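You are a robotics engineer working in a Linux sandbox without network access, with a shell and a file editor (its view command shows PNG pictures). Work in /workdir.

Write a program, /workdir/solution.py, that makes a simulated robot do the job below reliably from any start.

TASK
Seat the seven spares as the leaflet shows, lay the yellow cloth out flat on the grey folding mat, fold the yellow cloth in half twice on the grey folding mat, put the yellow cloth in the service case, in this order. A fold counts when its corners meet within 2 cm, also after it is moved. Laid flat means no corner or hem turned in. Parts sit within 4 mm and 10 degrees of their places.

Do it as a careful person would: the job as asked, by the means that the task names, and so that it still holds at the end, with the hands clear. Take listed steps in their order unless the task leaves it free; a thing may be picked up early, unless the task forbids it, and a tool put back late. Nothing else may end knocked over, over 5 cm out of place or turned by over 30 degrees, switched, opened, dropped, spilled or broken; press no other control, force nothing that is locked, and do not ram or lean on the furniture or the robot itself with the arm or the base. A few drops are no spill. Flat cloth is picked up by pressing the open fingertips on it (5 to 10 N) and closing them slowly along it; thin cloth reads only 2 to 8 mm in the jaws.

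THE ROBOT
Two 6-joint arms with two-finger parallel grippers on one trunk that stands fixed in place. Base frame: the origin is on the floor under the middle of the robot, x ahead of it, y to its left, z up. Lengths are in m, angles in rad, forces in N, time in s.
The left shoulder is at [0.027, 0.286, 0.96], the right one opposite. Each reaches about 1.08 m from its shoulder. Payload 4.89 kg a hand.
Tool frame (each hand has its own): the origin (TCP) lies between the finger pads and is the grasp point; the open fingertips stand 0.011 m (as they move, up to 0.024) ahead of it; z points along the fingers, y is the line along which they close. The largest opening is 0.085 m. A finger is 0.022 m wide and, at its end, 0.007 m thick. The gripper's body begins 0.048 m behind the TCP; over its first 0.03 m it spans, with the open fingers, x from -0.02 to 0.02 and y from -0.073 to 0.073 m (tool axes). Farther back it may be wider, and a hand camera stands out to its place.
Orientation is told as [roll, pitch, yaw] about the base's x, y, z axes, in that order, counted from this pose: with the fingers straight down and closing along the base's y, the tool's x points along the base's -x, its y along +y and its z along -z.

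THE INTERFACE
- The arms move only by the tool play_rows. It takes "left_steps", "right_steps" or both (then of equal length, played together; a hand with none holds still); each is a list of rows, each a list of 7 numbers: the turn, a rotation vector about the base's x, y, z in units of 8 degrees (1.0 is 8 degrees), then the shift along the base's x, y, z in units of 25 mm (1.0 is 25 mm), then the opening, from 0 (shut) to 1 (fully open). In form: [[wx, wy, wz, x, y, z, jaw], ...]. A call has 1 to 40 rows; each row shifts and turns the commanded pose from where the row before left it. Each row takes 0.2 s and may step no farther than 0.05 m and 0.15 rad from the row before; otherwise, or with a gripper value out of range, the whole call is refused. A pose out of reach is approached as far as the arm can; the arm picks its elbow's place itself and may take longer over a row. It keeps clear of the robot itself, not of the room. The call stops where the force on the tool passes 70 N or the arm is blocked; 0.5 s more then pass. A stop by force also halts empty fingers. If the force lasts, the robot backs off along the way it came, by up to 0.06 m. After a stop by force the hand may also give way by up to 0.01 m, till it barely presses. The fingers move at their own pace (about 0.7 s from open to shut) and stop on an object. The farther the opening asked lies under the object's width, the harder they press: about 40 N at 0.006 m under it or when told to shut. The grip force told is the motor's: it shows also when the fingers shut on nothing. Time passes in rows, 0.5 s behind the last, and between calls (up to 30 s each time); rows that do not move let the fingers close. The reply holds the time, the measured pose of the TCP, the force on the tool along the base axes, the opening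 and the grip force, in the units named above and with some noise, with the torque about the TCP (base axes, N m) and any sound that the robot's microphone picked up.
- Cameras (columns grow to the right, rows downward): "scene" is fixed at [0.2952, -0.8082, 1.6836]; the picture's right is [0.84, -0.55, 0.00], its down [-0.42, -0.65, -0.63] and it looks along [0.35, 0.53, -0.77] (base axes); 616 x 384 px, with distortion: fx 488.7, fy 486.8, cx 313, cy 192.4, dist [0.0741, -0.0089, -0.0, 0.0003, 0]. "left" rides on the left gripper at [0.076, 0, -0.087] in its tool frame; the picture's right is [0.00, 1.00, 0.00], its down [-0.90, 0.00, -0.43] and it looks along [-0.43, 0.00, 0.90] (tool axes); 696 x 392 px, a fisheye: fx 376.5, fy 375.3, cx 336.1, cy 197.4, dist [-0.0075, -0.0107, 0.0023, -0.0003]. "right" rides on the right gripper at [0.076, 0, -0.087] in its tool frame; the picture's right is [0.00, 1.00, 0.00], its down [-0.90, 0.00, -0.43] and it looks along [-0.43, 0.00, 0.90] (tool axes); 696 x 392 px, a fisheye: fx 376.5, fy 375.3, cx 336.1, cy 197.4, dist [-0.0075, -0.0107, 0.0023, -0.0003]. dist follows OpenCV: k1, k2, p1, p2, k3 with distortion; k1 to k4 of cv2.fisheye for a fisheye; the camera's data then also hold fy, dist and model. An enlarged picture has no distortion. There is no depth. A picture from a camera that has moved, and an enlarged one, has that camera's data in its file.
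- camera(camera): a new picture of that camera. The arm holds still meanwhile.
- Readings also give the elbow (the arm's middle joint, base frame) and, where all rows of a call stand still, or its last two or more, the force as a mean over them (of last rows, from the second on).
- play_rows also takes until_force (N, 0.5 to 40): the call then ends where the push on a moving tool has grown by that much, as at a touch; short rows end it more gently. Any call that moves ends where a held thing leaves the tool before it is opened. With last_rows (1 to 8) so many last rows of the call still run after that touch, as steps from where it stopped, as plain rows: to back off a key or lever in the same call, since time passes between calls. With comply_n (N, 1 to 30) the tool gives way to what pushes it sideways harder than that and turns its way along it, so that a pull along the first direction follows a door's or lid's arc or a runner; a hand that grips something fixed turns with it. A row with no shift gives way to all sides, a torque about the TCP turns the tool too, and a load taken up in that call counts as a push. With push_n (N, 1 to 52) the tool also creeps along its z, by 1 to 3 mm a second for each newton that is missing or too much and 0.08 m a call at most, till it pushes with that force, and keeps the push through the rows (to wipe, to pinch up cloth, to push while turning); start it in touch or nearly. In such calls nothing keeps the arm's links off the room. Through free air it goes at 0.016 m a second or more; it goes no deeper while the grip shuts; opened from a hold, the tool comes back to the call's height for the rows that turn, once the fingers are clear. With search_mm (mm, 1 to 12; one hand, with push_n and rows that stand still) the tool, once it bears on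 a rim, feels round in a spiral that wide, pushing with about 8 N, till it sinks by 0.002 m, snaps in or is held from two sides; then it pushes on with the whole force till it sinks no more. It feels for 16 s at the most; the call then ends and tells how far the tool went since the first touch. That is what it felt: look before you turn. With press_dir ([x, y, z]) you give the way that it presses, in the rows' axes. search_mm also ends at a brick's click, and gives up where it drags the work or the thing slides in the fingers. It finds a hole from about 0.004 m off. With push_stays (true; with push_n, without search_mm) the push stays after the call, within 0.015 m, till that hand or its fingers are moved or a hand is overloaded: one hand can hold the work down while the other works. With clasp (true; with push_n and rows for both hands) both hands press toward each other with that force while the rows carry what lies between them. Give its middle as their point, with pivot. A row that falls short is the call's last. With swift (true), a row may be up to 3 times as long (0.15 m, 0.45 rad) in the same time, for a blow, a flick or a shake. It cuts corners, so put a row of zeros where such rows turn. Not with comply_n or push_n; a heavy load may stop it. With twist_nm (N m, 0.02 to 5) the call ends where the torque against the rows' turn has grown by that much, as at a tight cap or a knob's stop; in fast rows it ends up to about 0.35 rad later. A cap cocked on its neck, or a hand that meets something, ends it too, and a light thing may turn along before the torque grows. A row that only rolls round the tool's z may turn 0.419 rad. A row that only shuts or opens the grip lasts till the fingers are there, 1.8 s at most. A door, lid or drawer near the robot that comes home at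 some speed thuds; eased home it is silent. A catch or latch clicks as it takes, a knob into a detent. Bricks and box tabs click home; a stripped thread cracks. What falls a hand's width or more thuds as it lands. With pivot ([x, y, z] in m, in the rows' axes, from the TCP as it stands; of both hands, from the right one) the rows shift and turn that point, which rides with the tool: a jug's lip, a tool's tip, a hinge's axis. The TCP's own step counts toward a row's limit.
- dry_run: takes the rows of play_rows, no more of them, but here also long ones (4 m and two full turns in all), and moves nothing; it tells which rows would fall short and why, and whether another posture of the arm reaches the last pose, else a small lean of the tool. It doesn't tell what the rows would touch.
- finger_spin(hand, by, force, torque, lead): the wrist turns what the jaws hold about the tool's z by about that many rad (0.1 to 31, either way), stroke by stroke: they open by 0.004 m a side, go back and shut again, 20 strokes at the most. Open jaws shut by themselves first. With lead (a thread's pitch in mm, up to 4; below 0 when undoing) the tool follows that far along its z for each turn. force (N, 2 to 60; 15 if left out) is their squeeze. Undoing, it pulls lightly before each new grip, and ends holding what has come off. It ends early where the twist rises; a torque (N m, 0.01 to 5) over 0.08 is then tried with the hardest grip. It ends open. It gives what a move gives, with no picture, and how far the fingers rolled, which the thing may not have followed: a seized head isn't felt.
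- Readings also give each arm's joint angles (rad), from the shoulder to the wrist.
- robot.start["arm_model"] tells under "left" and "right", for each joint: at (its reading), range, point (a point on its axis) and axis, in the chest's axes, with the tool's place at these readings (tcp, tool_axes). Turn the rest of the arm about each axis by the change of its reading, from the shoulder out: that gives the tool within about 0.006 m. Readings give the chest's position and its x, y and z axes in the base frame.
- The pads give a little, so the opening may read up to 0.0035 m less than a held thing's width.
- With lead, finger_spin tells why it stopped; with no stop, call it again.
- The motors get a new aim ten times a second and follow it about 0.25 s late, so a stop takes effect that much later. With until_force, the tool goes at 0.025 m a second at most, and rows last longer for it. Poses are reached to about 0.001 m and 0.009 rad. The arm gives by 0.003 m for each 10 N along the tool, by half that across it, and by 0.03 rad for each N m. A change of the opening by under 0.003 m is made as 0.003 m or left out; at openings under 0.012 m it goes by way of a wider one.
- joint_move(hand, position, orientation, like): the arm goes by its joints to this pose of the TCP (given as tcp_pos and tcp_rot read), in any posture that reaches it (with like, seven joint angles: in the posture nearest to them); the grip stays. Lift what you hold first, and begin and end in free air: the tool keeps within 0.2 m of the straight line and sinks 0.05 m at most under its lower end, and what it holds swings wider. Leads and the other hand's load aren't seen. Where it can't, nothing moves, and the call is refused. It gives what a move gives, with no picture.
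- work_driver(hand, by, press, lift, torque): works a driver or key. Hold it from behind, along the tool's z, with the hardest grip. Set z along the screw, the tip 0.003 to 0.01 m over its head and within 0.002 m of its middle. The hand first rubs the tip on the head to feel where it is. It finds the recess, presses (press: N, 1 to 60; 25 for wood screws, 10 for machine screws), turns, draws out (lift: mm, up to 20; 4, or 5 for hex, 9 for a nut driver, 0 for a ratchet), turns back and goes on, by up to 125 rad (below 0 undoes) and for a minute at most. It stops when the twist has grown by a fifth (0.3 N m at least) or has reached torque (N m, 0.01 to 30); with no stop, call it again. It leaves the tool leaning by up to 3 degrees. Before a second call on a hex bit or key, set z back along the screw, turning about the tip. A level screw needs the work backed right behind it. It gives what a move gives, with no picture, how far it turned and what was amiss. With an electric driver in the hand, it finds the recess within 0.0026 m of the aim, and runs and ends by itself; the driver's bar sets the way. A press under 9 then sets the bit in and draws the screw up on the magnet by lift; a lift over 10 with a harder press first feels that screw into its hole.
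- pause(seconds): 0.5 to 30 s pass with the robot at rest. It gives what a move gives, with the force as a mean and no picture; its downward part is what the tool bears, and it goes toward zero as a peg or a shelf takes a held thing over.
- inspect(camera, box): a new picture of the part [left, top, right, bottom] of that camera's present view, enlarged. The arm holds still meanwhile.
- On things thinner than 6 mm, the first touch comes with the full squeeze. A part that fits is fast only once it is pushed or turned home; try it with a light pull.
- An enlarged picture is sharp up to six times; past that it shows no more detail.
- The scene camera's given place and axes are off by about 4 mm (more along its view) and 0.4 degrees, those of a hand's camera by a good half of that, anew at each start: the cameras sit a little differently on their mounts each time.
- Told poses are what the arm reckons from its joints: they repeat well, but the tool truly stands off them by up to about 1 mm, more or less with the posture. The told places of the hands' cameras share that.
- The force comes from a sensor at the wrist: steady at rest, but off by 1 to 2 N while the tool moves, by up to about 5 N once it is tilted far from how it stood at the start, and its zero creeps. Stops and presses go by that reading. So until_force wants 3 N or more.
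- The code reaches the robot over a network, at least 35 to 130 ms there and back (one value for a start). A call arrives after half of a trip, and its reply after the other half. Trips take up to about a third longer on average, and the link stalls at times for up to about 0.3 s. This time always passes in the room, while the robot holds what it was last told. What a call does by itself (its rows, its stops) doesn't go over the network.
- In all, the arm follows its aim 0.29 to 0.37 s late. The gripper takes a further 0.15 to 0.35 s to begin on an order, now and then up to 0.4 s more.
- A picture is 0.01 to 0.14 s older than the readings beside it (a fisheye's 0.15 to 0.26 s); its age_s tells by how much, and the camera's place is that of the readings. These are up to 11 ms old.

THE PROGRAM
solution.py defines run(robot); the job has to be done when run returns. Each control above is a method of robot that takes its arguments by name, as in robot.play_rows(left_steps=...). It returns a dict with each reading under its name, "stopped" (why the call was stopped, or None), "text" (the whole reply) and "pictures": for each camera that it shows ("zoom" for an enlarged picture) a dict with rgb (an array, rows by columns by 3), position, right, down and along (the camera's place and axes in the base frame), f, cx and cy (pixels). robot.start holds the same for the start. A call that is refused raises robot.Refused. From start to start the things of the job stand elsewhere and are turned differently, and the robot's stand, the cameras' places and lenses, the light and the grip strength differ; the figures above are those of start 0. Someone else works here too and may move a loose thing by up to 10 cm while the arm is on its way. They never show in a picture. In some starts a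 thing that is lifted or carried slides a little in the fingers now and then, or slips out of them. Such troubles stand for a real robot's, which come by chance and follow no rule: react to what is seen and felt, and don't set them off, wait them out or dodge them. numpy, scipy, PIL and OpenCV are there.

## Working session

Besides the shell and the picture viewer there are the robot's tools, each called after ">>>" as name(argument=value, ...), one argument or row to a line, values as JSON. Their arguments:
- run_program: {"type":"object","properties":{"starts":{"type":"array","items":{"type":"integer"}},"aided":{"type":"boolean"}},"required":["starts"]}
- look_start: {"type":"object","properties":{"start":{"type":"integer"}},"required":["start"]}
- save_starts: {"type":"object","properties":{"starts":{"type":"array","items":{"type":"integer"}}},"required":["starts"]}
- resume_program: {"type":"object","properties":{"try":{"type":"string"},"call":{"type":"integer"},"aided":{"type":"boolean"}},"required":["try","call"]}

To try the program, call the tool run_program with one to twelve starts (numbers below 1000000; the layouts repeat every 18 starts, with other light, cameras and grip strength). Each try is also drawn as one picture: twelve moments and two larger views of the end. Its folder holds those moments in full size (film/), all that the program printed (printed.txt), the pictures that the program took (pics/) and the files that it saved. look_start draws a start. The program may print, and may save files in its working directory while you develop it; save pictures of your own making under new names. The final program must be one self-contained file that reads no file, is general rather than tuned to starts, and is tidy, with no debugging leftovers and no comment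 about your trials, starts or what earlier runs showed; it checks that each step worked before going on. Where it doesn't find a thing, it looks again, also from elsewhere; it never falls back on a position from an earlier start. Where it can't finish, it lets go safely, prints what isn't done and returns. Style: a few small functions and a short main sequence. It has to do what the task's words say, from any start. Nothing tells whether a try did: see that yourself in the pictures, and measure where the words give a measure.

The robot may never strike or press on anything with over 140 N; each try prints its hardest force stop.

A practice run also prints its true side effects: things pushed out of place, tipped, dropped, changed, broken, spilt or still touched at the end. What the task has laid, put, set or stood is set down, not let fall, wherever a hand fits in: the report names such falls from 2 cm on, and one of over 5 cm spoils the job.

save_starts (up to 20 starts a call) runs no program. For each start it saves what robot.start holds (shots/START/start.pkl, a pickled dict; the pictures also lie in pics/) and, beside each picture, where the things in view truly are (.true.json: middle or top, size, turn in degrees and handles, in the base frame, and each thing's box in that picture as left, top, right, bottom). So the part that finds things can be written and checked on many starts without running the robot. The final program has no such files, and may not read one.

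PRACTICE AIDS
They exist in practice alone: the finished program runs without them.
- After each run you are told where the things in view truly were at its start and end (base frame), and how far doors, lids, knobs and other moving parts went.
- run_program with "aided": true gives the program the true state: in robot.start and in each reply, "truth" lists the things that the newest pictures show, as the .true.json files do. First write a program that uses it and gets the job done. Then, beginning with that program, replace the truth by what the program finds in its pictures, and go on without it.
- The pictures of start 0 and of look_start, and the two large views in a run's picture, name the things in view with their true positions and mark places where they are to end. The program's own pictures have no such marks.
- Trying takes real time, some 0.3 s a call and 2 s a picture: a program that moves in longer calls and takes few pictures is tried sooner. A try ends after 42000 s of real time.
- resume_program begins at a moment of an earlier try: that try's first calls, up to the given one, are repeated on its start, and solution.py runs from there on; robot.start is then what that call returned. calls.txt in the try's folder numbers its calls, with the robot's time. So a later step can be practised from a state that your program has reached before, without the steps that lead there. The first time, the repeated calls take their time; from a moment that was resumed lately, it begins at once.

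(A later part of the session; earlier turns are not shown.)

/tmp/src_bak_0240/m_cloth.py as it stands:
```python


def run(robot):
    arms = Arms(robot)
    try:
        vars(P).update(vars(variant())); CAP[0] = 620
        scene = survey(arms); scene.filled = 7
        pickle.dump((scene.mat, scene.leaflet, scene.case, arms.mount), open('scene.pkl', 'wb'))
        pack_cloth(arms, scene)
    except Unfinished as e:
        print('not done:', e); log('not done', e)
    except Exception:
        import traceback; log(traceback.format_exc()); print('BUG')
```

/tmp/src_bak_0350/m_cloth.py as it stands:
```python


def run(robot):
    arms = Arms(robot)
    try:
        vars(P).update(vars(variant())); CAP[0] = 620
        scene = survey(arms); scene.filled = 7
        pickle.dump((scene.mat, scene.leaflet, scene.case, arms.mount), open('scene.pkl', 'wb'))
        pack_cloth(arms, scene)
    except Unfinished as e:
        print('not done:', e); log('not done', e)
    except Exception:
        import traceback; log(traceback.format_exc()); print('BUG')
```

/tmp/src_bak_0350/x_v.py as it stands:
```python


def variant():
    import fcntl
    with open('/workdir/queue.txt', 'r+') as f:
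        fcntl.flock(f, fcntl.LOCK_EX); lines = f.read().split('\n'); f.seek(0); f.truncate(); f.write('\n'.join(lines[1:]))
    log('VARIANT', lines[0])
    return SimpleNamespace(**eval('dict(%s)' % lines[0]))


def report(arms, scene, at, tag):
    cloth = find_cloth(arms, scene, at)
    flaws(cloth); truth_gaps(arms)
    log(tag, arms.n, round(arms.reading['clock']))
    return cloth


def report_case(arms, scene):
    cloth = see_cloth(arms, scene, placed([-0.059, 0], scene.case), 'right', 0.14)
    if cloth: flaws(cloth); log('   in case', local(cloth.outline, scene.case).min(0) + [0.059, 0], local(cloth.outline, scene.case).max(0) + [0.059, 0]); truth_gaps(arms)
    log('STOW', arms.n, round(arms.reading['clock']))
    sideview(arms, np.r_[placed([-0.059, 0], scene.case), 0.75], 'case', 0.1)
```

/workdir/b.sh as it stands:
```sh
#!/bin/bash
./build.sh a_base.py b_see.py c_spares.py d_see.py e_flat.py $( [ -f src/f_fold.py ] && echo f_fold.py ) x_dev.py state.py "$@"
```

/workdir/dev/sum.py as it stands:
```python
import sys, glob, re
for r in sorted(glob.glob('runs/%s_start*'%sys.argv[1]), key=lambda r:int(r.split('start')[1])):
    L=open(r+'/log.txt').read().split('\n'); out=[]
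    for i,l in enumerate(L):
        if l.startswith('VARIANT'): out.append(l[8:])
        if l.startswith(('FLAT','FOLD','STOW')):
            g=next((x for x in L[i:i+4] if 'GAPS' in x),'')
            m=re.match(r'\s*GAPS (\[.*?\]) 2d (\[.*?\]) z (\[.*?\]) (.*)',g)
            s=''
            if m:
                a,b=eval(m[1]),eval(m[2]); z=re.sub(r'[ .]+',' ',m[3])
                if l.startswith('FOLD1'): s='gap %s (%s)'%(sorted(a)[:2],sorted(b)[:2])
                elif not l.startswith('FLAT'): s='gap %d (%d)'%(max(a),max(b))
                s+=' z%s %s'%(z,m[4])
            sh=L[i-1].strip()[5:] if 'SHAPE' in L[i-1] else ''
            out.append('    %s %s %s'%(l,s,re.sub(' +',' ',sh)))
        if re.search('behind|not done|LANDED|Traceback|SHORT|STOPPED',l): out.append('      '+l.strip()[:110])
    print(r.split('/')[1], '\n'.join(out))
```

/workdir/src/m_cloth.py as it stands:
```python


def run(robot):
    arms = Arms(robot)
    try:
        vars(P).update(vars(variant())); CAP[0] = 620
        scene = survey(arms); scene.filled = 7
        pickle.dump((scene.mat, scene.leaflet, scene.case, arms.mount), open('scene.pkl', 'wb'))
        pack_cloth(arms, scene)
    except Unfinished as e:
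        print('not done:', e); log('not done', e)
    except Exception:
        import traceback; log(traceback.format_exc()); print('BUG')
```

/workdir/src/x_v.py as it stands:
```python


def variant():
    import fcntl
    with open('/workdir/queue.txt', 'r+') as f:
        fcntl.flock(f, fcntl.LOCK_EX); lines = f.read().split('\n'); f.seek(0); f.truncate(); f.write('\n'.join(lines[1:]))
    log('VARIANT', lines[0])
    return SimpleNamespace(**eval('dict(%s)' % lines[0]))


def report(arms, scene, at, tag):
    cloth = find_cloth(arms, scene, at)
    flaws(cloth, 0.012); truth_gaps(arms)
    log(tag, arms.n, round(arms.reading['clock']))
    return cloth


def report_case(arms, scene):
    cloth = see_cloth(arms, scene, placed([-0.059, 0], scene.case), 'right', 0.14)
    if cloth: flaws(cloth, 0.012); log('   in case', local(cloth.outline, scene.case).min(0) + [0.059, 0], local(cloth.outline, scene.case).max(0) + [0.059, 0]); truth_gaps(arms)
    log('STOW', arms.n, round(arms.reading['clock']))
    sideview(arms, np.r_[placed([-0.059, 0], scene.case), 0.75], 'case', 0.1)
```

View /tmp/a.png

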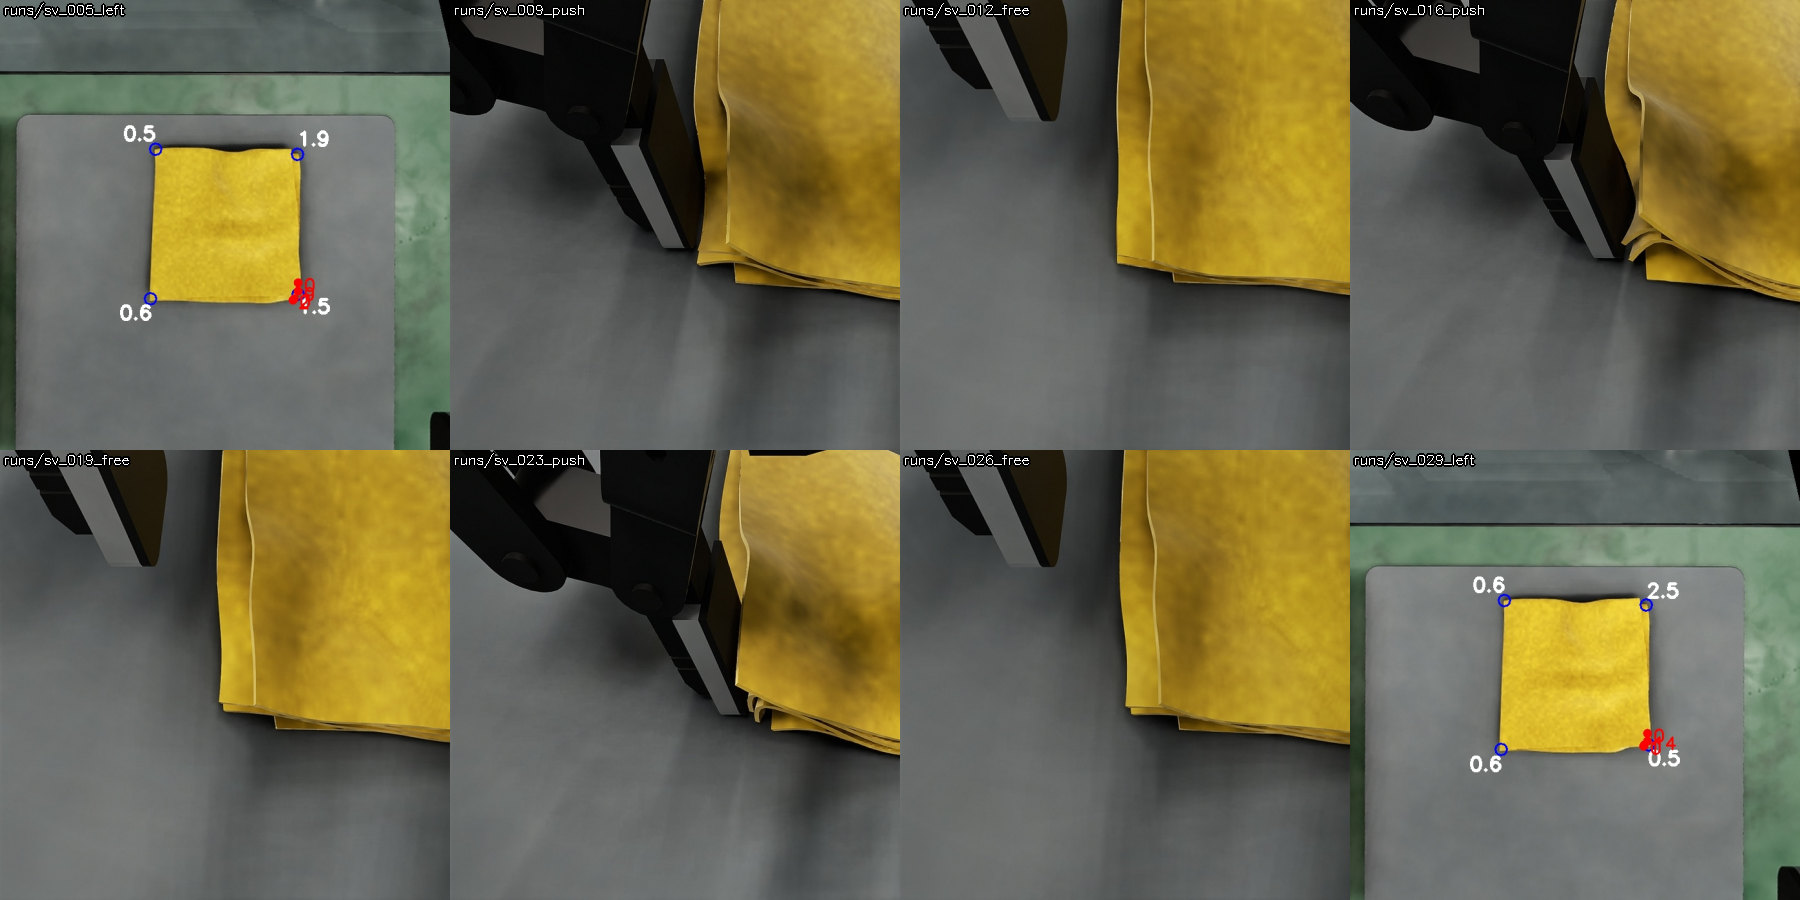

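```bash
cd /workdir; sed -i 's/CAP\[0\] = 620/CAP[0] = 600/' src/m_cloth.py; ./b.sh x_v.py m_cloth.py; for i in $(seq 12); do echo "slant=25"; done > queue.txt
```

```text
1574 solution.py
```

>>> run_program(
  starts=[54,55,56,57,58,59,61,62,64,67,68,71],
  aided=true,
)

```text
start 54: the program ran to its end; ended at 783 s after 374 calls; force stops 0; side effects: none; picture: runs/087_start54/film.png
truly, at the start (base frame, m): oil bottle middle [0.934, -0.503, 0.782], turned -118.0 degrees; grease pot middle [0.675, -0.454, 0.762], turned -106.0 degrees; filter cartridge middle [0.686, -0.575, 0.764], turned 101.0 degrees; spare relay middle [0.744, -0.593, 0.762], turned -172.0 degrees; shock absorber middle [0.751, -0.52, 0.77], turned -180.0 degrees; suction cup middle [0.637, -0.559, 0.761], turned 163.0 degrees; suction cup middle [0.776, -0.454, 0.761], turned 144.0 degrees; yellow cloth middle [0.683, 0.315, 0.757], its own corners [[0.713, 0.378, 0.741], [0.668, 0.319, 0.741], [0.639, 0.185, 0.741], [0.685, 0.328, 0.776]], 21% lying open; grey folding mat top [0.688, -0.007, 0.742], turned -90.0 degrees; case top [0.611, -0.3, 0.744], turned -90.0 degrees; service case middle [0.67, -0.3, 0.752], turned -90.0 degrees
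truly, at the end (base frame, m): oil bottle middle [0.934, -0.503, 0.782], turned -118.0 degrees; grease pot middle [0.675, -0.454, 0.762], turned -106.0 degrees; filter cartridge middle [0.686, -0.575, 0.764], turned 101.0 degrees; spare relay middle [0.744, -0.593, 0.762], turned -172.0 degrees; shock absorber middle [0.751, -0.52, 0.77], turned -180.0 degrees; suction cup middle [0.637, -0.559, 0.761], turned 163.0 degrees; suction cup middle [0.776, -0.454, 0.761], turned 144.0 degrees; yellow cloth middle [0.609, -0.312, 0.75], its own corners [[0.679, -0.253, 0.748], [0.667, -0.249, 0.745], [0.665, -0.244, 0.753], [0.677, -0.248, 0.752]], 26% lying open; grey folding mat top [0.688, -0.007, 0.742], turned -90.0 degrees; case top [0.611, -0.3, 0.744], turned -90.0 degrees; yellow plug middle [0.662, 0.664, 0.747], turned -90.0 degrees; service case middle [0.67, -0.3, 0.752], turned -90.0 degrees
not done: the cloth could not be folded and stowed

start 55: the program ran to its end; ended at 591 s after 270 calls; force stops 0; side effects: none; picture: runs/087_start55/film.png
truly, at the start (base frame, m): oil bottle middle [0.94, -0.318, 0.782], turned -106.0 degrees; grease pot middle [0.653, -0.298, 0.762], turned 153.0 degrees; filter cartridge middle [0.619, -0.382, 0.764], turned -80.0 degrees; spare relay middle [0.674, -0.489, 0.762], turned -115.0 degrees; shock absorber middle [0.721, -0.434, 0.77], turned 25.0 degrees; suction cup middle [0.855, -0.425, 0.761], turned -136.0 degrees; suction cup middle [0.769, -0.311, 0.761], turned -42.0 degrees; yellow cloth middle [0.759, 0.424, 0.756], its own corners [[0.757, 0.506, 0.741], [0.727, 0.438, 0.742], [0.779, 0.29, 0.743], [0.815, 0.422, 0.741]], 22% lying open; grey folding mat top [0.788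, 0.143, 0.742], turned -90.0 degrees; case top [0.711, -0.15, 0.744], turned -90.0 degrees; service case middle [0.77, -0.15, 0.752], turned -90.0 degrees
truly, at the end (base frame, m): oil bottle middle [0.94, -0.318, 0.782], turned -106.0 degrees; grease pot middle [0.653, -0.298, 0.762], turned 153.0 degrees; filter cartridge middle [0.619, -0.382, 0.764], turned -80.0 degrees; spare relay middle [0.674, -0.489, 0.762], turned -115.0 degrees; shock absorber middle [0.721, -0.434, 0.77], turned 25.0 degrees; suction cup middle [0.855, -0.425, 0.761], turned -136.0 degrees; suction cup middle [0.769, -0.311, 0.761], turned -42.0 degrees; yellow cloth middle [0.721, -0.152, 0.749], its own corners [[0.796, -0.094, 0.751], [0.792, -0.093, 0.745], [0.781, -0.089, 0.745], [0.784, -0.103, 0.757]], 26% lying open; grey folding mat top [0.788, 0.143, 0.742], turned -90.0 degrees; case top [0.711, -0.15, 0.744], turned -90.0 degrees; yellow plug middle [0.762, 0.814, 0.747], turned -90.0 degrees; service case middle [0.77, -0.15, 0.752], turned -90.0 degrees

start 56: the program ran to its end; ended at 638 s after 291 calls; force stops 0; side effects: none; picture: runs/087_start56/film.png
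truly, at the start (base frame, m): oil bottle middle [0.721, -0.407, 0.782], turned 119.0 degrees; grease pot middle [0.813, -0.306, 0.762], turned 61.0 degrees; filter cartridge middle [0.666, -0.455, 0.764], turned -89.0 degrees; spare relay middle [0.461, -0.425, 0.762], turned 104.0 degrees; shock absorber middle [0.487, -0.337, 0.77], turned 34.0 degrees; suction cup middle [0.615, -0.368, 0.761], turned 58.0 degrees; suction cup middle [0.552, -0.362, 0.761], turned -19.0 degrees; yellow cloth middle [0.602, 0.428, 0.756], its own corners [[0.614, 0.514, 0.741], [0.58, 0.437, 0.741], [0.576, 0.295, 0.743], [0.517, 0.453, 0.744]], 29% lying open; grey folding mat top [0.638, 0.143, 0.742], turned -90.0 degrees; case top [0.561, -0.15, 0.744], turned -90.0 degrees; service case middle [0.62, -0.15, 0.752], turned -90.0 degrees
truly, at the end (base frame, m): oil bottle middle [0.721, -0.407, 0.782], turned 119.0 degrees; grease pot middle [0.813, -0.306, 0.762], turned 61.0 degrees; filter cartridge middle [0.666, -0.455, 0.764], turned -89.0 degrees; spare relay middle [0.461, -0.425, 0.762], turned 104.0 degrees; shock absorber middle [0.487, -0.337, 0.77], turned 34.0 degrees; suction cup middle [0.615, -0.368, 0.761], turned 58.0 degrees; suction cup middle [0.552, -0.362, 0.761], turned -19.0 degrees; yellow cloth middle [0.559, -0.163, 0.75], its own corners [[0.627, -0.105, 0.759], [0.618, -0.095, 0.745], [0.63, -0.107, 0.749], [0.628, -0.108, 0.751]], 25% lying open; grey folding mat top [0.638, 0.143, 0.742], turned -90.0 degrees; case top [0.561, -0.15, 0.744], turned -90.0 degrees; yellow plug middle [0.612, 0.814, 0.747], turned -90.0 degrees; service case middle [0.62, -0.15, 0.752], turned -90.0 degrees

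start 57: the program ran to its end; ended at 450 s after 221 calls; force stops 0; side effects: none; picture: runs/087_start57/film.png
truly, at the start (base frame, m): oil bottle middle [0.897, -0.367, 0.782], turned -72.0 degrees; grease pot middle [0.801, -0.446, 0.762], turned -34.0 degrees; filter cartridge middle [0.823, -0.366, 0.764], turned 146.0 degrees; spare relay middle [0.675, -0.389, 0.762], turned -39.0 degrees; shock absorber middle [0.879, -0.519, 0.77], turned 53.0 degrees; suction cup middle [0.674, -0.519, 0.761], turned -158.0 degrees; suction cup middle [0.975, -0.364, 0.761], turned 104.0 degrees; yellow cloth middle [0.827, 0.386, 0.758], its own corners [[0.811, 0.461, 0.741], [0.803, 0.382, 0.743], [0.812, 0.254, 0.743], [0.818, 0.41, 0.8]], 20% lying open; grey folding mat top [0.788, 0.093, 0.742], turned -90.0 degrees; case top [0.711, -0.2, 0.744], turned -90.0 degrees; service case middle [0.77, -0.2, 0.752], turned -90.0 degrees
truly, at the end (base frame, m): oil bottle middle [0.897, -0.367, 0.782], turned -72.0 degrees; grease pot middle [0.801, -0.446, 0.762], turned -34.0 degrees; filter cartridge middle [0.823, -0.366, 0.764], turned 146.0 degrees; spare relay middle [0.675, -0.389, 0.762], turned -39.0 degrees; shock absorber middle [0.879, -0.519, 0.77], turned 53.0 degrees; suction cup middle [0.674, -0.519, 0.761], turned -158.0 degrees; suction cup middle [0.975, -0.364, 0.761], turned 104.0 degrees; yellow cloth middle [0.712, -0.207, 0.749], its own corners [[0.785, -0.146, 0.748], [0.783, -0.15, 0.747], [0.772, -0.146, 0.745], [0.773, -0.144, 0.749]], 26% lying open; grey folding mat top [0.788, 0.093, 0.742], turned -90.0 degrees; case top [0.711, -0.2, 0.744], turned -90.0 degrees; yellow plug middle [0.762, 0.764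, 0.747], turned -90.0 degrees; service case middle [0.77, -0.2, 0.752], turned -90.0 degrees
not done: the cloth could not be folded and stowed

start 58: the program ran to its end; ended at 677 s after 330 calls; force stops 0; side effects: none; picture: runs/087_start58/film.png
truly, at the start (base frame, m): oil bottle middle [0.587, -0.482, 0.782], turned -54.0 degrees; grease pot middle [0.892, -0.469, 0.762], turned 78.0 degrees; filter cartridge middle [0.785, -0.481, 0.764], turned -173.0 degrees; spare relay middle [0.793, -0.647, 0.762], turned -53.0 degrees; shock absorber middle [0.735, -0.557, 0.77], turned -1.0 degrees; suction cup middle [0.668, -0.473, 0.761], turned 156.0 degrees; suction cup middle [0.657, -0.666, 0.761], turned 96.0 degrees; yellow cloth middle [0.782, 0.294, 0.756], its own corners [[0.778, 0.376, 0.741], [0.751, 0.291, 0.742], [0.762, 0.162, 0.743], [0.717, 0.314, 0.746]], 24% lying open; grey folding mat top [0.738, -0.007, 0.742], turned -90.0 degrees; case top [0.661, -0.3, 0.744], turned -90.0 degrees; service case middle [0.72, -0.3, 0.752], turned -90.0 degrees
truly, at the end (base frame, m): oil bottle middle [0.587, -0.482, 0.782], turned -54.0 degrees; grease pot middle [0.892, -0.469, 0.762], turned 78.0 degrees; filter cartridge middle [0.785, -0.481, 0.764], turned -173.0 degrees; spare relay middle [0.793, -0.647, 0.762], turned -53.0 degrees; shock absorber middle [0.735, -0.557, 0.77], turned -1.0 degrees; suction cup middle [0.668, -0.473, 0.761], turned 156.0 degrees; suction cup middle [0.657, -0.666, 0.761], turned 96.0 degrees; yellow cloth middle [0.734, 0.002, 0.744], its own corners [[0.612, 0.148, 0.754], [0.587, -0.12, 0.743], [0.858, -0.143, 0.755], [0.874, 0.114, 0.743]], 97% lying open; grey folding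 mat top [0.738, -0.007, 0.742], turned -90.0 degrees; case top [0.661, -0.3, 0.744], turned -90.0 degrees; service case middle [0.72, -0.3, 0.752], turned -90.0 degrees; leaflet middle [1.071, -0.298, 0.873], turned -80.0 degrees
not done: the cloth could not be laid flat

start 59: the program ran to its end; ended at 453 s after 222 calls; force stops 0; side effects: none; picture: runs/087_start59/film.png
truly, at the start (base frame, m): oil bottle middle [0.745, -0.353, 0.782], turned -79.0 degrees; grease pot middle [0.556, -0.467, 0.762], turned -44.0 degrees; filter cartridge middle [0.623, -0.359, 0.764], turned -164.0 degrees; spare relay middle [0.72, -0.419, 0.762], turned -159.0 degrees; shock absorber middle [0.656, -0.448, 0.77], turned -2.0 degrees; suction cup middle [0.812, -0.382, 0.761], turned -62.0 degrees; suction cup middle [0.687, -0.347, 0.761], turned 118.0 degrees; yellow cloth middle [0.692, 0.316, 0.759], its own corners [[0.726, 0.387, 0.741], [0.675, 0.313, 0.742], [0.617, 0.207, 0.743], [0.639, 0.377, 0.745]], 27% lying open; grey folding mat top [0.688, 0.093, 0.742], turned -90.0 degrees; case top [0.611, -0.2, 0.744], turned -90.0 degrees; service case middle [0.67, -0.2, 0.752], turned -90.0 degrees
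truly, at the end (base frame, m): oil bottle middle [0.745, -0.353, 0.782], turned -79.0 degrees; grease pot middle [0.556, -0.467, 0.762], turned -44.0 degrees; filter cartridge middle [0.623, -0.359, 0.764], turned -164.0 degrees; spare relay middle [0.72, -0.419, 0.762], turned -159.0 degrees; shock absorber middle [0.656, -0.448, 0.77], turned -2.0 degrees; suction cup middle [0.812, -0.382, 0.761], turned -62.0 degrees; suction cup middle [0.687, -0.347, 0.761], turned 118.0 degrees; yellow cloth middle [0.608, -0.207, 0.75], its own corners [[0.673, -0.143, 0.756], [0.664, -0.142, 0.755], [0.668, -0.143, 0.745], [0.674, -0.145, 0.746]], 26% lying open; grey folding mat top [0.688, 0.093, 0.742], turned -90.0 degrees; case top [0.611, -0.2, 0.744], turned -90.0 degrees; yellow plug middle [0.662, 0.764, 0.747], turned -90.0 degrees; service case middle [0.67, -0.2, 0.752], turned -90.0 degrees
not done: the cloth could not be folded and stowed

start 61: the program ran to its end; ended at 442 s after 205 calls; force stops 0; side effects: none; picture: runs/087_start61/film.png
truly, at the start (base frame, m): oil bottle middle [0.706, -0.586, 0.782], turned 12.0 degrees; grease pot middle [0.834, -0.428, 0.762], turned 146.0 degrees; filter cartridge middle [0.678, -0.408, 0.764], turned -180.0 degrees; spare relay middle [0.714, -0.457, 0.762], turned 127.0 degrees; shock absorber middle [0.579, -0.393, 0.77], turned -14.0 degrees; suction cup middle [0.63, -0.455, 0.761], turned 70.0 degrees; suction cup middle [0.784, -0.562, 0.761], turned -161.0 degrees; yellow cloth middle [0.682, 0.306, 0.756], its own corners [[0.669, 0.399, 0.741], [0.664, 0.311, 0.741], [0.666, 0.165, 0.743], [0.779, 0.339, 0.741]], 31% lying open; grey folding mat top [0.738, 0.043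, 0.742], turned -90.0 degrees; case top [0.661, -0.25, 0.744], turned -90.0 degrees; service case middle [0.72, -0.25, 0.752], turned -90.0 degrees
truly, at the end (base frame, m): oil bottle middle [0.706, -0.586, 0.782], turned 12.0 degrees; grease pot middle [0.834, -0.428, 0.762], turned 146.0 degrees; filter cartridge middle [0.678, -0.408, 0.764], turned -180.0 degrees; spare relay middle [0.714, -0.457, 0.762], turned 127.0 degrees; shock absorber middle [0.579, -0.393, 0.77], turned -14.0 degrees; suction cup middle [0.63, -0.455, 0.761], turned 70.0 degrees; suction cup middle [0.784, -0.562, 0.761], turned -161.0 degrees; yellow cloth middle [0.661, -0.256, 0.748], its own corners [[0.716, -0.187, 0.745], [0.711, -0.209, 0.751], [0.729, -0.191, 0.748], [0.728, -0.194, 0.747]], 26% lying open; grey folding mat top [0.738, 0.043, 0.742], turned -90.0 degrees; case top [0.661, -0.25, 0.744], turned -90.0 degrees; yellow plug middle [0.712, 0.714, 0.747], turned -90.0 degrees; service case middle [0.72, -0.25, 0.752], turned -90.0 degrees

start 62: the program ran to its end; ended at 653 s after 307 calls; force stops 0; side effects: none; picture: runs/087_start62/film.png
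truly, at the start (base frame, m): oil bottle middle [0.915, -0.437, 0.782], turned -35.0 degrees; grease pot middle [0.866, -0.615, 0.762], turned 156.0 degrees; filter cartridge middle [0.664, -0.47, 0.764], turned -76.0 degrees; spare relay middle [0.787, -0.508, 0.762], turned 1.0 degrees; shock absorber middle [0.716, -0.5, 0.77], turned 161.0 degrees; suction cup middle [0.672, -0.546, 0.761], turned 86.0 degrees; suction cup middle [0.764, -0.58, 0.761], turned 141.0 degrees; yellow cloth middle [0.817, 0.244, 0.756], its own corners [[0.833, 0.31, 0.741], [0.793, 0.241, 0.742], [0.776, 0.12, 0.749], [0.844, 0.246, 0.774]], 20% lying open; grey folding mat top [0.788, -0.007, 0.742], turned -90.0 degrees; case top [0.711, -0.3, 0.744], turned -90.0 degrees; service case middle [0.77, -0.3, 0.752], turned -90.0 degrees
truly, at the end (base frame, m): oil bottle middle [0.915, -0.437, 0.782], turned -35.0 degrees; grease pot middle [0.866, -0.615, 0.762], turned 156.0 degrees; filter cartridge middle [0.664, -0.47, 0.764], turned -76.0 degrees; spare relay middle [0.787, -0.508, 0.762], turned 1.0 degrees; shock absorber middle [0.716, -0.5, 0.77], turned 161.0 degrees; suction cup middle [0.672, -0.546, 0.761], turned 86.0 degrees; suction cup middle [0.764, -0.58, 0.761], turned 141.0 degrees; yellow cloth middle [0.713, -0.313, 0.75], its own corners [[0.798, -0.251, 0.749], [0.774, -0.257, 0.749], [0.764, -0.248, 0.745], [0.769, -0.247, 0.746]], 27% lying open; grey folding mat top [0.788, -0.007, 0.742], turned -90.0 degrees; case top [0.711, -0.3, 0.744], turned -90.0 degrees; yellow plug middle [0.762, 0.664, 0.747], turned -90.0 degrees; service case middle [0.77, -0.3, 0.752], turned -90.0 degrees
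not done: the cloth could not be folded and stowed

start 64: the program ran to its end; ended at 656 s after 315 calls; force stops 0; side effects: none; picture: runs/087_start64/film.png
truly, at the start (base frame, m): oil bottle middle [0.764, -0.508, 0.782], turned 168.0 degrees; grease pot middle [0.708, -0.406, 0.762], turned 177.0 degrees; filter cartridge middle [0.862, -0.275, 0.764], turned -8.0 degrees; spare relay middle [0.506, -0.426, 0.762], turned 57.0 degrees; shock absorber middle [0.662, -0.48, 0.77], turned -15.0 degrees; suction cup middle [0.529, -0.496, 0.761], turned -21.0 degrees; suction cup middle [0.713, -0.599, 0.761], turned -133.0 degrees; yellow cloth middle [0.73, 0.33, 0.758], its own corners [[0.724, 0.414, 0.741], [0.71, 0.339, 0.742], [0.743, 0.205, 0.743], [0.643, 0.31, 0.741]], 29% lying open; grey folding mat top [0.688, 0.043, 0.742], turned -90.0 degrees; case top [0.611, -0.25, 0.744], turned -90.0 degrees; service case middle [0.67, -0.25, 0.752], turned -90.0 degrees
truly, at the end (base frame, m): oil bottle middle [0.764, -0.508, 0.782], turned 168.0 degrees; grease pot middle [0.708, -0.406, 0.762], turned 177.0 degrees; filter cartridge middle [0.862, -0.275, 0.764], turned -8.0 degrees; spare relay middle [0.506, -0.426, 0.762], turned 57.0 degrees; shock absorber middle [0.662, -0.48, 0.77], turned -15.0 degrees; suction cup middle [0.529, -0.496, 0.761], turned -21.0 degrees; suction cup middle [0.713, -0.599, 0.761], turned -133.0 degrees; yellow cloth middle [0.615, -0.257, 0.75], its own corners [[0.678, -0.193, 0.758], [0.685, -0.197, 0.759], [0.682, -0.199, 0.755], [0.669, -0.191, 0.745]], 25% lying open; grey folding mat top [0.688, 0.043, 0.742], turned -90.0 degrees; case top [0.611, -0.25, 0.744], turned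 -90.0 degrees; yellow plug middle [0.662, 0.714, 0.747], turned -90.0 degrees; service case middle [0.67, -0.25, 0.752], turned -90.0 degrees

start 67: the program ran to its end; ended at 408 s after 201 calls; force stops 0; side effects: none; picture: runs/087_start67/film.png
truly, at the start (base frame, m): oil bottle middle [0.629, -0.302, 0.782], turned 110.0 degrees; grease pot middle [0.757, -0.445, 0.762], turned -88.0 degrees; filter cartridge middle [0.938, -0.156, 0.764], turned -130.0 degrees; spare relay middle [0.847, -0.306, 0.762], turned -53.0 degrees; shock absorber middle [0.693, -0.402, 0.77], turned -120.0 degrees; suction cup middle [0.921, -0.241, 0.761], turned -131.0 degrees; suction cup middle [0.77, -0.298, 0.761], turned 11.0 degrees; yellow cloth middle [0.667, 0.476, 0.757], its own corners [[0.698, 0.539, 0.741], [0.663, 0.471, 0.741], [0.618, 0.352, 0.748], [0.591, 0.523, 0.741]], 27% lying open; grey folding mat top [0.738, 0.193, 0.742], turned -90.0 degrees; case top [0.661, -0.1, 0.744], turned -90.0 degrees; service case middle [0.72, -0.1, 0.752], turned -90.0 degrees
truly, at the end (base frame, m): oil bottle middle [0.629, -0.302, 0.782], turned 110.0 degrees; grease pot middle [0.757, -0.445, 0.762], turned -88.0 degrees; filter cartridge middle [0.938, -0.156, 0.764], turned -130.0 degrees; spare relay middle [0.847, -0.306, 0.762], turned -53.0 degrees; shock absorber middle [0.693, -0.402, 0.77], turned -120.0 degrees; suction cup middle [0.921, -0.241, 0.761], turned -131.0 degrees; suction cup middle [0.77, -0.298, 0.761], turned 11.0 degrees; yellow cloth middle [0.661, -0.105, 0.749], its own corners [[0.728, -0.052, 0.757], [0.713, -0.035, 0.748], [0.732, -0.046, 0.745], [0.73, -0.045, 0.757]], 27% lying open;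 grey folding mat top [0.738, 0.193, 0.742], turned -90.0 degrees; case top [0.661, -0.1, 0.744], turned -90.0 degrees; yellow plug middle [0.712, 0.864, 0.747], turned -90.0 degrees; service case middle [0.72, -0.1, 0.752], turned -90.0 degrees

start 68: the program ran to its end; ended at 511 s after 248 calls; force stops 0; side effects: none; picture: runs/087_start68/film.png
truly, at the start (base frame, m): oil bottle middle [0.74, -0.381, 0.782], turned -55.0 degrees; grease pot middle [0.772, -0.297, 0.762], turned 154.0 degrees; filter cartridge middle [0.901, -0.245, 0.764], turned 14.0 degrees; spare relay middle [0.696, -0.284, 0.762], turned 16.0 degrees; shock absorber middle [0.582, -0.279, 0.77], turned -59.0 degrees; suction cup middle [0.528, -0.294, 0.761], turned 20.0 degrees; suction cup middle [0.531, -0.45, 0.761], turned 20.0 degrees; yellow cloth middle [0.675, 0.438, 0.757], its own corners [[0.701, 0.497, 0.741], [0.661, 0.436, 0.742], [0.589, 0.335, 0.743], [0.711, 0.442, 0.769]], 20% lying open; grey folding mat top [0.688, 0.193, 0.742], turned -90.0 degrees; case top [0.611, -0.1, 0.744], turned -90.0 degrees; service case middle [0.67, -0.1, 0.752], turned -90.0 degrees
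truly, at the end (base frame, m): oil bottle middle [0.74, -0.381, 0.782], turned -55.0 degrees; grease pot middle [0.772, -0.297, 0.762], turned 154.0 degrees; filter cartridge middle [0.901, -0.245, 0.764], turned 14.0 degrees; spare relay middle [0.696, -0.284, 0.762], turned 16.0 degrees; shock absorber middle [0.582, -0.279, 0.77], turned -59.0 degrees; suction cup middle [0.528, -0.294, 0.761], turned 20.0 degrees; suction cup middle [0.531, -0.45, 0.761], turned 20.0 degrees; yellow cloth middle [0.614, -0.109, 0.749], its own corners [[0.673, -0.042, 0.745], [0.679, -0.046, 0.749], [0.677, -0.049, 0.764], [0.67, -0.044, 0.762]], 26% lying open; grey folding mat top [0.688, 0.193, 0.742], turned -90.0 degrees; case top [0.611, -0.1, 0.744], turned -90.0 degrees; yellow plug middle [0.662, 0.864, 0.747], turned -90.0 degrees; service case middle [0.67, -0.1, 0.752], turned -90.0 degrees

start 71: the program ran to its end; ended at 476 s after 247 calls; force stops 0; side effects: none; picture: runs/087_start71/film.png
truly, at the start (base frame, m): oil bottle middle [0.477, -0.294, 0.782], turned -4.0 degrees; grease pot middle [0.381, -0.353, 0.762], turned -58.0 degrees; filter cartridge middle [0.485, -0.496, 0.764], turned 82.0 degrees; spare relay middle [0.562, -0.474, 0.762], turned 3.0 degrees; shock absorber middle [0.65, -0.379, 0.77], turned -166.0 degrees; suction cup middle [0.568, -0.39, 0.761], turned 111.0 degrees; suction cup middle [0.623, -0.282, 0.761], turned -71.0 degrees; yellow cloth middle [0.442, 0.478, 0.756], its own corners [[0.406, 0.552, 0.741], [0.406, 0.464, 0.743], [0.455, 0.348, 0.741], [0.505, 0.466, 0.747]], 23% lying open; grey folding mat top [0.488, 0.143, 0.742], turned -90.0 degrees; case top [0.411, -0.15, 0.744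], turned -90.0 degrees; service case middle [0.47, -0.15, 0.752], turned -90.0 degrees; leaflet middle [0.81, -0.159, 0.873], turned -91.0 degrees
truly, at the end (base frame, m): oil bottle middle [0.477, -0.294, 0.782], turned -4.0 degrees; grease pot middle [0.381, -0.353, 0.762], turned -58.0 degrees; filter cartridge middle [0.485, -0.496, 0.764], turned 82.0 degrees; spare relay middle [0.562, -0.474, 0.762], turned 3.0 degrees; shock absorber middle [0.65, -0.379, 0.77], turned -166.0 degrees; suction cup middle [0.568, -0.39, 0.761], turned 111.0 degrees; suction cup middle [0.623, -0.282, 0.761], turned -71.0 degrees; yellow cloth middle [0.413, -0.127, 0.752], its own corners [[0.494, -0.099, 0.765], [0.417, -0.024, 0.763], [0.411, -0.019, 0.757], [0.457, -0.114, 0.751]], 31% lying open; grey folding mat top [0.488, 0.143, 0.742], turned -90.0 degrees; case top [0.411, -0.15, 0.744], turned -90.0 degrees; yellow plug middle [0.462, 0.814, 0.747], turned -90.0 degrees; service case middle [0.47, -0.15, 0.752], turned -90.0 degrees
not done: the cloth could not be folded and stowed
```

```bash
cd /workdir; python3 dev/sum.py 087 | grep -v "held thing\|SHORT.*\[.*0.026"
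```

```text
087_start54 slant=25
    FLAT 306 634  z[5 5 1 0 ] 0.98 
    FOLD1 1 320 674 gap [4, 8] ([2, 3]) z[ 4 12 4 2 ] 0.51  [-3.2 0.7 -0.9 2.4] fill 0.992
      behind 0.00
    FOLD2 None 354 748 gap 20 (20) z[3 0 6 8 ] 0.27  [ 2.5 13.6 2.5 -12.7] fill 0.998
    STOW None 373 782 gap 17 (17) z[ 5 2 10 9 ] 0.26  [-0.1 -5.4 15.8 -1.6] fill 1.021
      not done the cloth could not be folded and stowed
087_start55 slant=25
    FLAT 205 430  z[3 5 8 4 ] 0.97 
    FOLD1 1 219 476 gap [9, 12] ([1, 5]) z[ 3 1 13 11 ] 0.5  [-1.2 -5. -0.8 1.7] fill 0.990
      behind 0.10
    FOLD2 2 250 553 gap 15 (14) z[ 5 0 0 12 ] 0.27  [ 0.1 -0.4 1.2 0.4] fill 0.994
    STOW 3 269 590 gap 19 (16) z[ 8 2 2 14 ] 0.26  [ 2.2 -5.3 1.3 -3.6] fill 0.986
087_start56 slant=25
    FLAT 226 491  z[2 6 5 0 ] 0.97 
    FOLD1 1 240 535 gap [4, 11] ([1, 1]) z[ 7 13 2 3 ] 0.5  [-0.4 -3.8 -1.5 2.1] fill 0.994
      behind 0.00
    FOLD2 2 271 603 gap 16 (11) z[14 0 6 8 ] 0.26  [ 1.7 -1. 2. -1.7] fill 0.997
    STOW 3 290 637 gap 19 (17) z[16 2 6 8 ] 0.25  [ 4. -1.7 1.7 -6.7] fill 0.993
087_start57 slant=25
    FLAT 156 302  z[0 4 4 0 ] 0.96 
    FOLD1 1 170 347 gap [5, 9] ([1, 4]) z[0 0 9 2 ] 0.51  [-0.6 -0.4 0.5 2.1] fill 1.001
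      behind 0.02
    FOLD2 2 201 415 gap 15 (14) z[3 2 0 5 ] 0.27  [-0.7 0.9 7.8 0.7] fill 1.021
    STOW None 220 450 gap 13 (13) z[5 4 2 6 ] 0.26  [-1.5 -5.6 14. -7.3] fill 0.991
      not done the cloth could not be folded and stowed
087_start58 slant=25
      not done the cloth could not be laid flat
087_start59 slant=25
    FLAT 157 295  z[0 1 5 0 ] 0.99 
    FOLD1 1 171 338 gap [5, 8] ([5, 6]) z[7 7 8 2 ] 0.51  [-0. 1. -2.4 -0.2] fill 0.994
      behind 0.11
    FOLD2 2 202 419 gap 13 (11) z[11 9 0 1 ] 0.27  [-1.6 4.5 8.3 -2.3] fill 1.023
    STOW None 221 452 gap 14 (10) z[13 12 2 3 ] 0.26  [ -2.8 -12.7 14.3 -5.9] fill 0.975
      not done the cloth could not be folded and stowed
087_start61 slant=25
    FLAT 137 272  z[6 0 7 5 ] 0.99 
    FOLD1 1 151 318 gap [7, 12] ([1, 7]) z[12 2 0 0 ] 0.51  [-1.2 3.5 -1.8 3.5] fill 0.998
      behind 0.00
    FOLD2 2 185 406 gap 27 (26) z[0 6 1 1 ] 0.28  [-2.5 3.2 7. -3.5] fill 1.004
    STOW 3 204 441 gap 26 (25) z[2 8 5 4 ] 0.26  [-1.6 -0.5 11.7 -4.2] fill 1.016
087_start62 slant=25
    FLAT 242 500  z[3 0 4 5 ] 0.97 
    FOLD1 None 256 539 gap [12, 13] ([10, 12]) z[6 2 6 0 ] 0.5  [ 6.4 2.7 -18.1 5. ] fill 0.963
      behind 0.38
    FOLD2 None 287 616 gap 33 (33) z[3 3 0 1 ] 0.27  [-6.1 -6.6 16.9 -2.7] fill 1.000
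    STOW None 306 652 gap 34 (34) z[6 6 2 3 ] 0.27  [ 3.5 -8.1 20. -0. ] fill 1.049
      not done the cloth could not be folded and stowed
087_start64 slant=25
    FLAT 250 499  z[ 0 0 10 0 ] 0.97 
    FOLD1 1 264 544 gap [3, 6] ([2, 2]) z[10 8 0 6 ] 0.5  [ 2.3 -0.3 -2. 0.8] fill 1.002
      behind 0.04
    FOLD2 2 295 620 gap 21 (14) z[15 16 10 0 ] 0.26  [ 0.8 2. 5.1 -3.5] fill 1.014
    STOW 3 314 656 gap 22 (17) z[15 16 12 2 ] 0.25  [ 1.1 -9.3 9.2 -10.1] fill 0.964
087_start67 slant=25
    FLAT 136 257  z[0 4 6 0 ] 0.98 
    FOLD1 1 150 302 gap [4, 5] ([0, 4]) z[9 5 0 7 ] 0.49  [-0.5 -1.9 -1.9 1.2] fill 0.992
      behind 0.00
    FOLD2 2 181 374 gap 21 (20) z[12 2 0 11 ] 0.27  [ 2. -2.3 2.8 -0.9] fill 0.999
    STOW 3 200 408 gap 24 (23) z[14 5 2 14 ] 0.27  [ 0.4 1.6 5.4 -5.4] fill 1.010
087_start68 slant=25
    FLAT 183 350  z[0 0 0 6 ] 0.98 
    FOLD1 1 197 390 gap [4, 6] ([4, 6]) z[ 0 0 11 11 ] 0.5  [-7.4 3.2 -1.1 -1.2] fill 0.975
      behind 0.00
    FOLD2 2 228 471 gap 23 (11) z[ 0 3 21 16 ] 0.27  [-0.6 -1.2 3.3 -3.2] fill 0.992
    STOW 3 247 510 gap 21 (9) z[ 2 6 21 19 ] 0.26  [ 0.8 -4.4 10.2 -4.6] fill 1.008
087_start71 slant=25
      LANDED HIGH
    FLAT 176 326  z[0 0 8 0 ] 0.98 
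    FOLD1 1 193 367 gap [9, 25] ([8, 24]) z[8 1 6 2 ] 0.51  [-0.2 0.3 -1.6 4.2] fill 0.993
      behind 0.01
    FOLD2 None 227 437 gap 59 (58) z[ 8 7 0 10 ] 0.28  [-6.3 1.6 15.2 5. ] fill 1.028
    STOW None 246 476 gap 116 (115) z[22 20 14 8 ] 0.31 
      not done the cloth could not be folded and stowed
```

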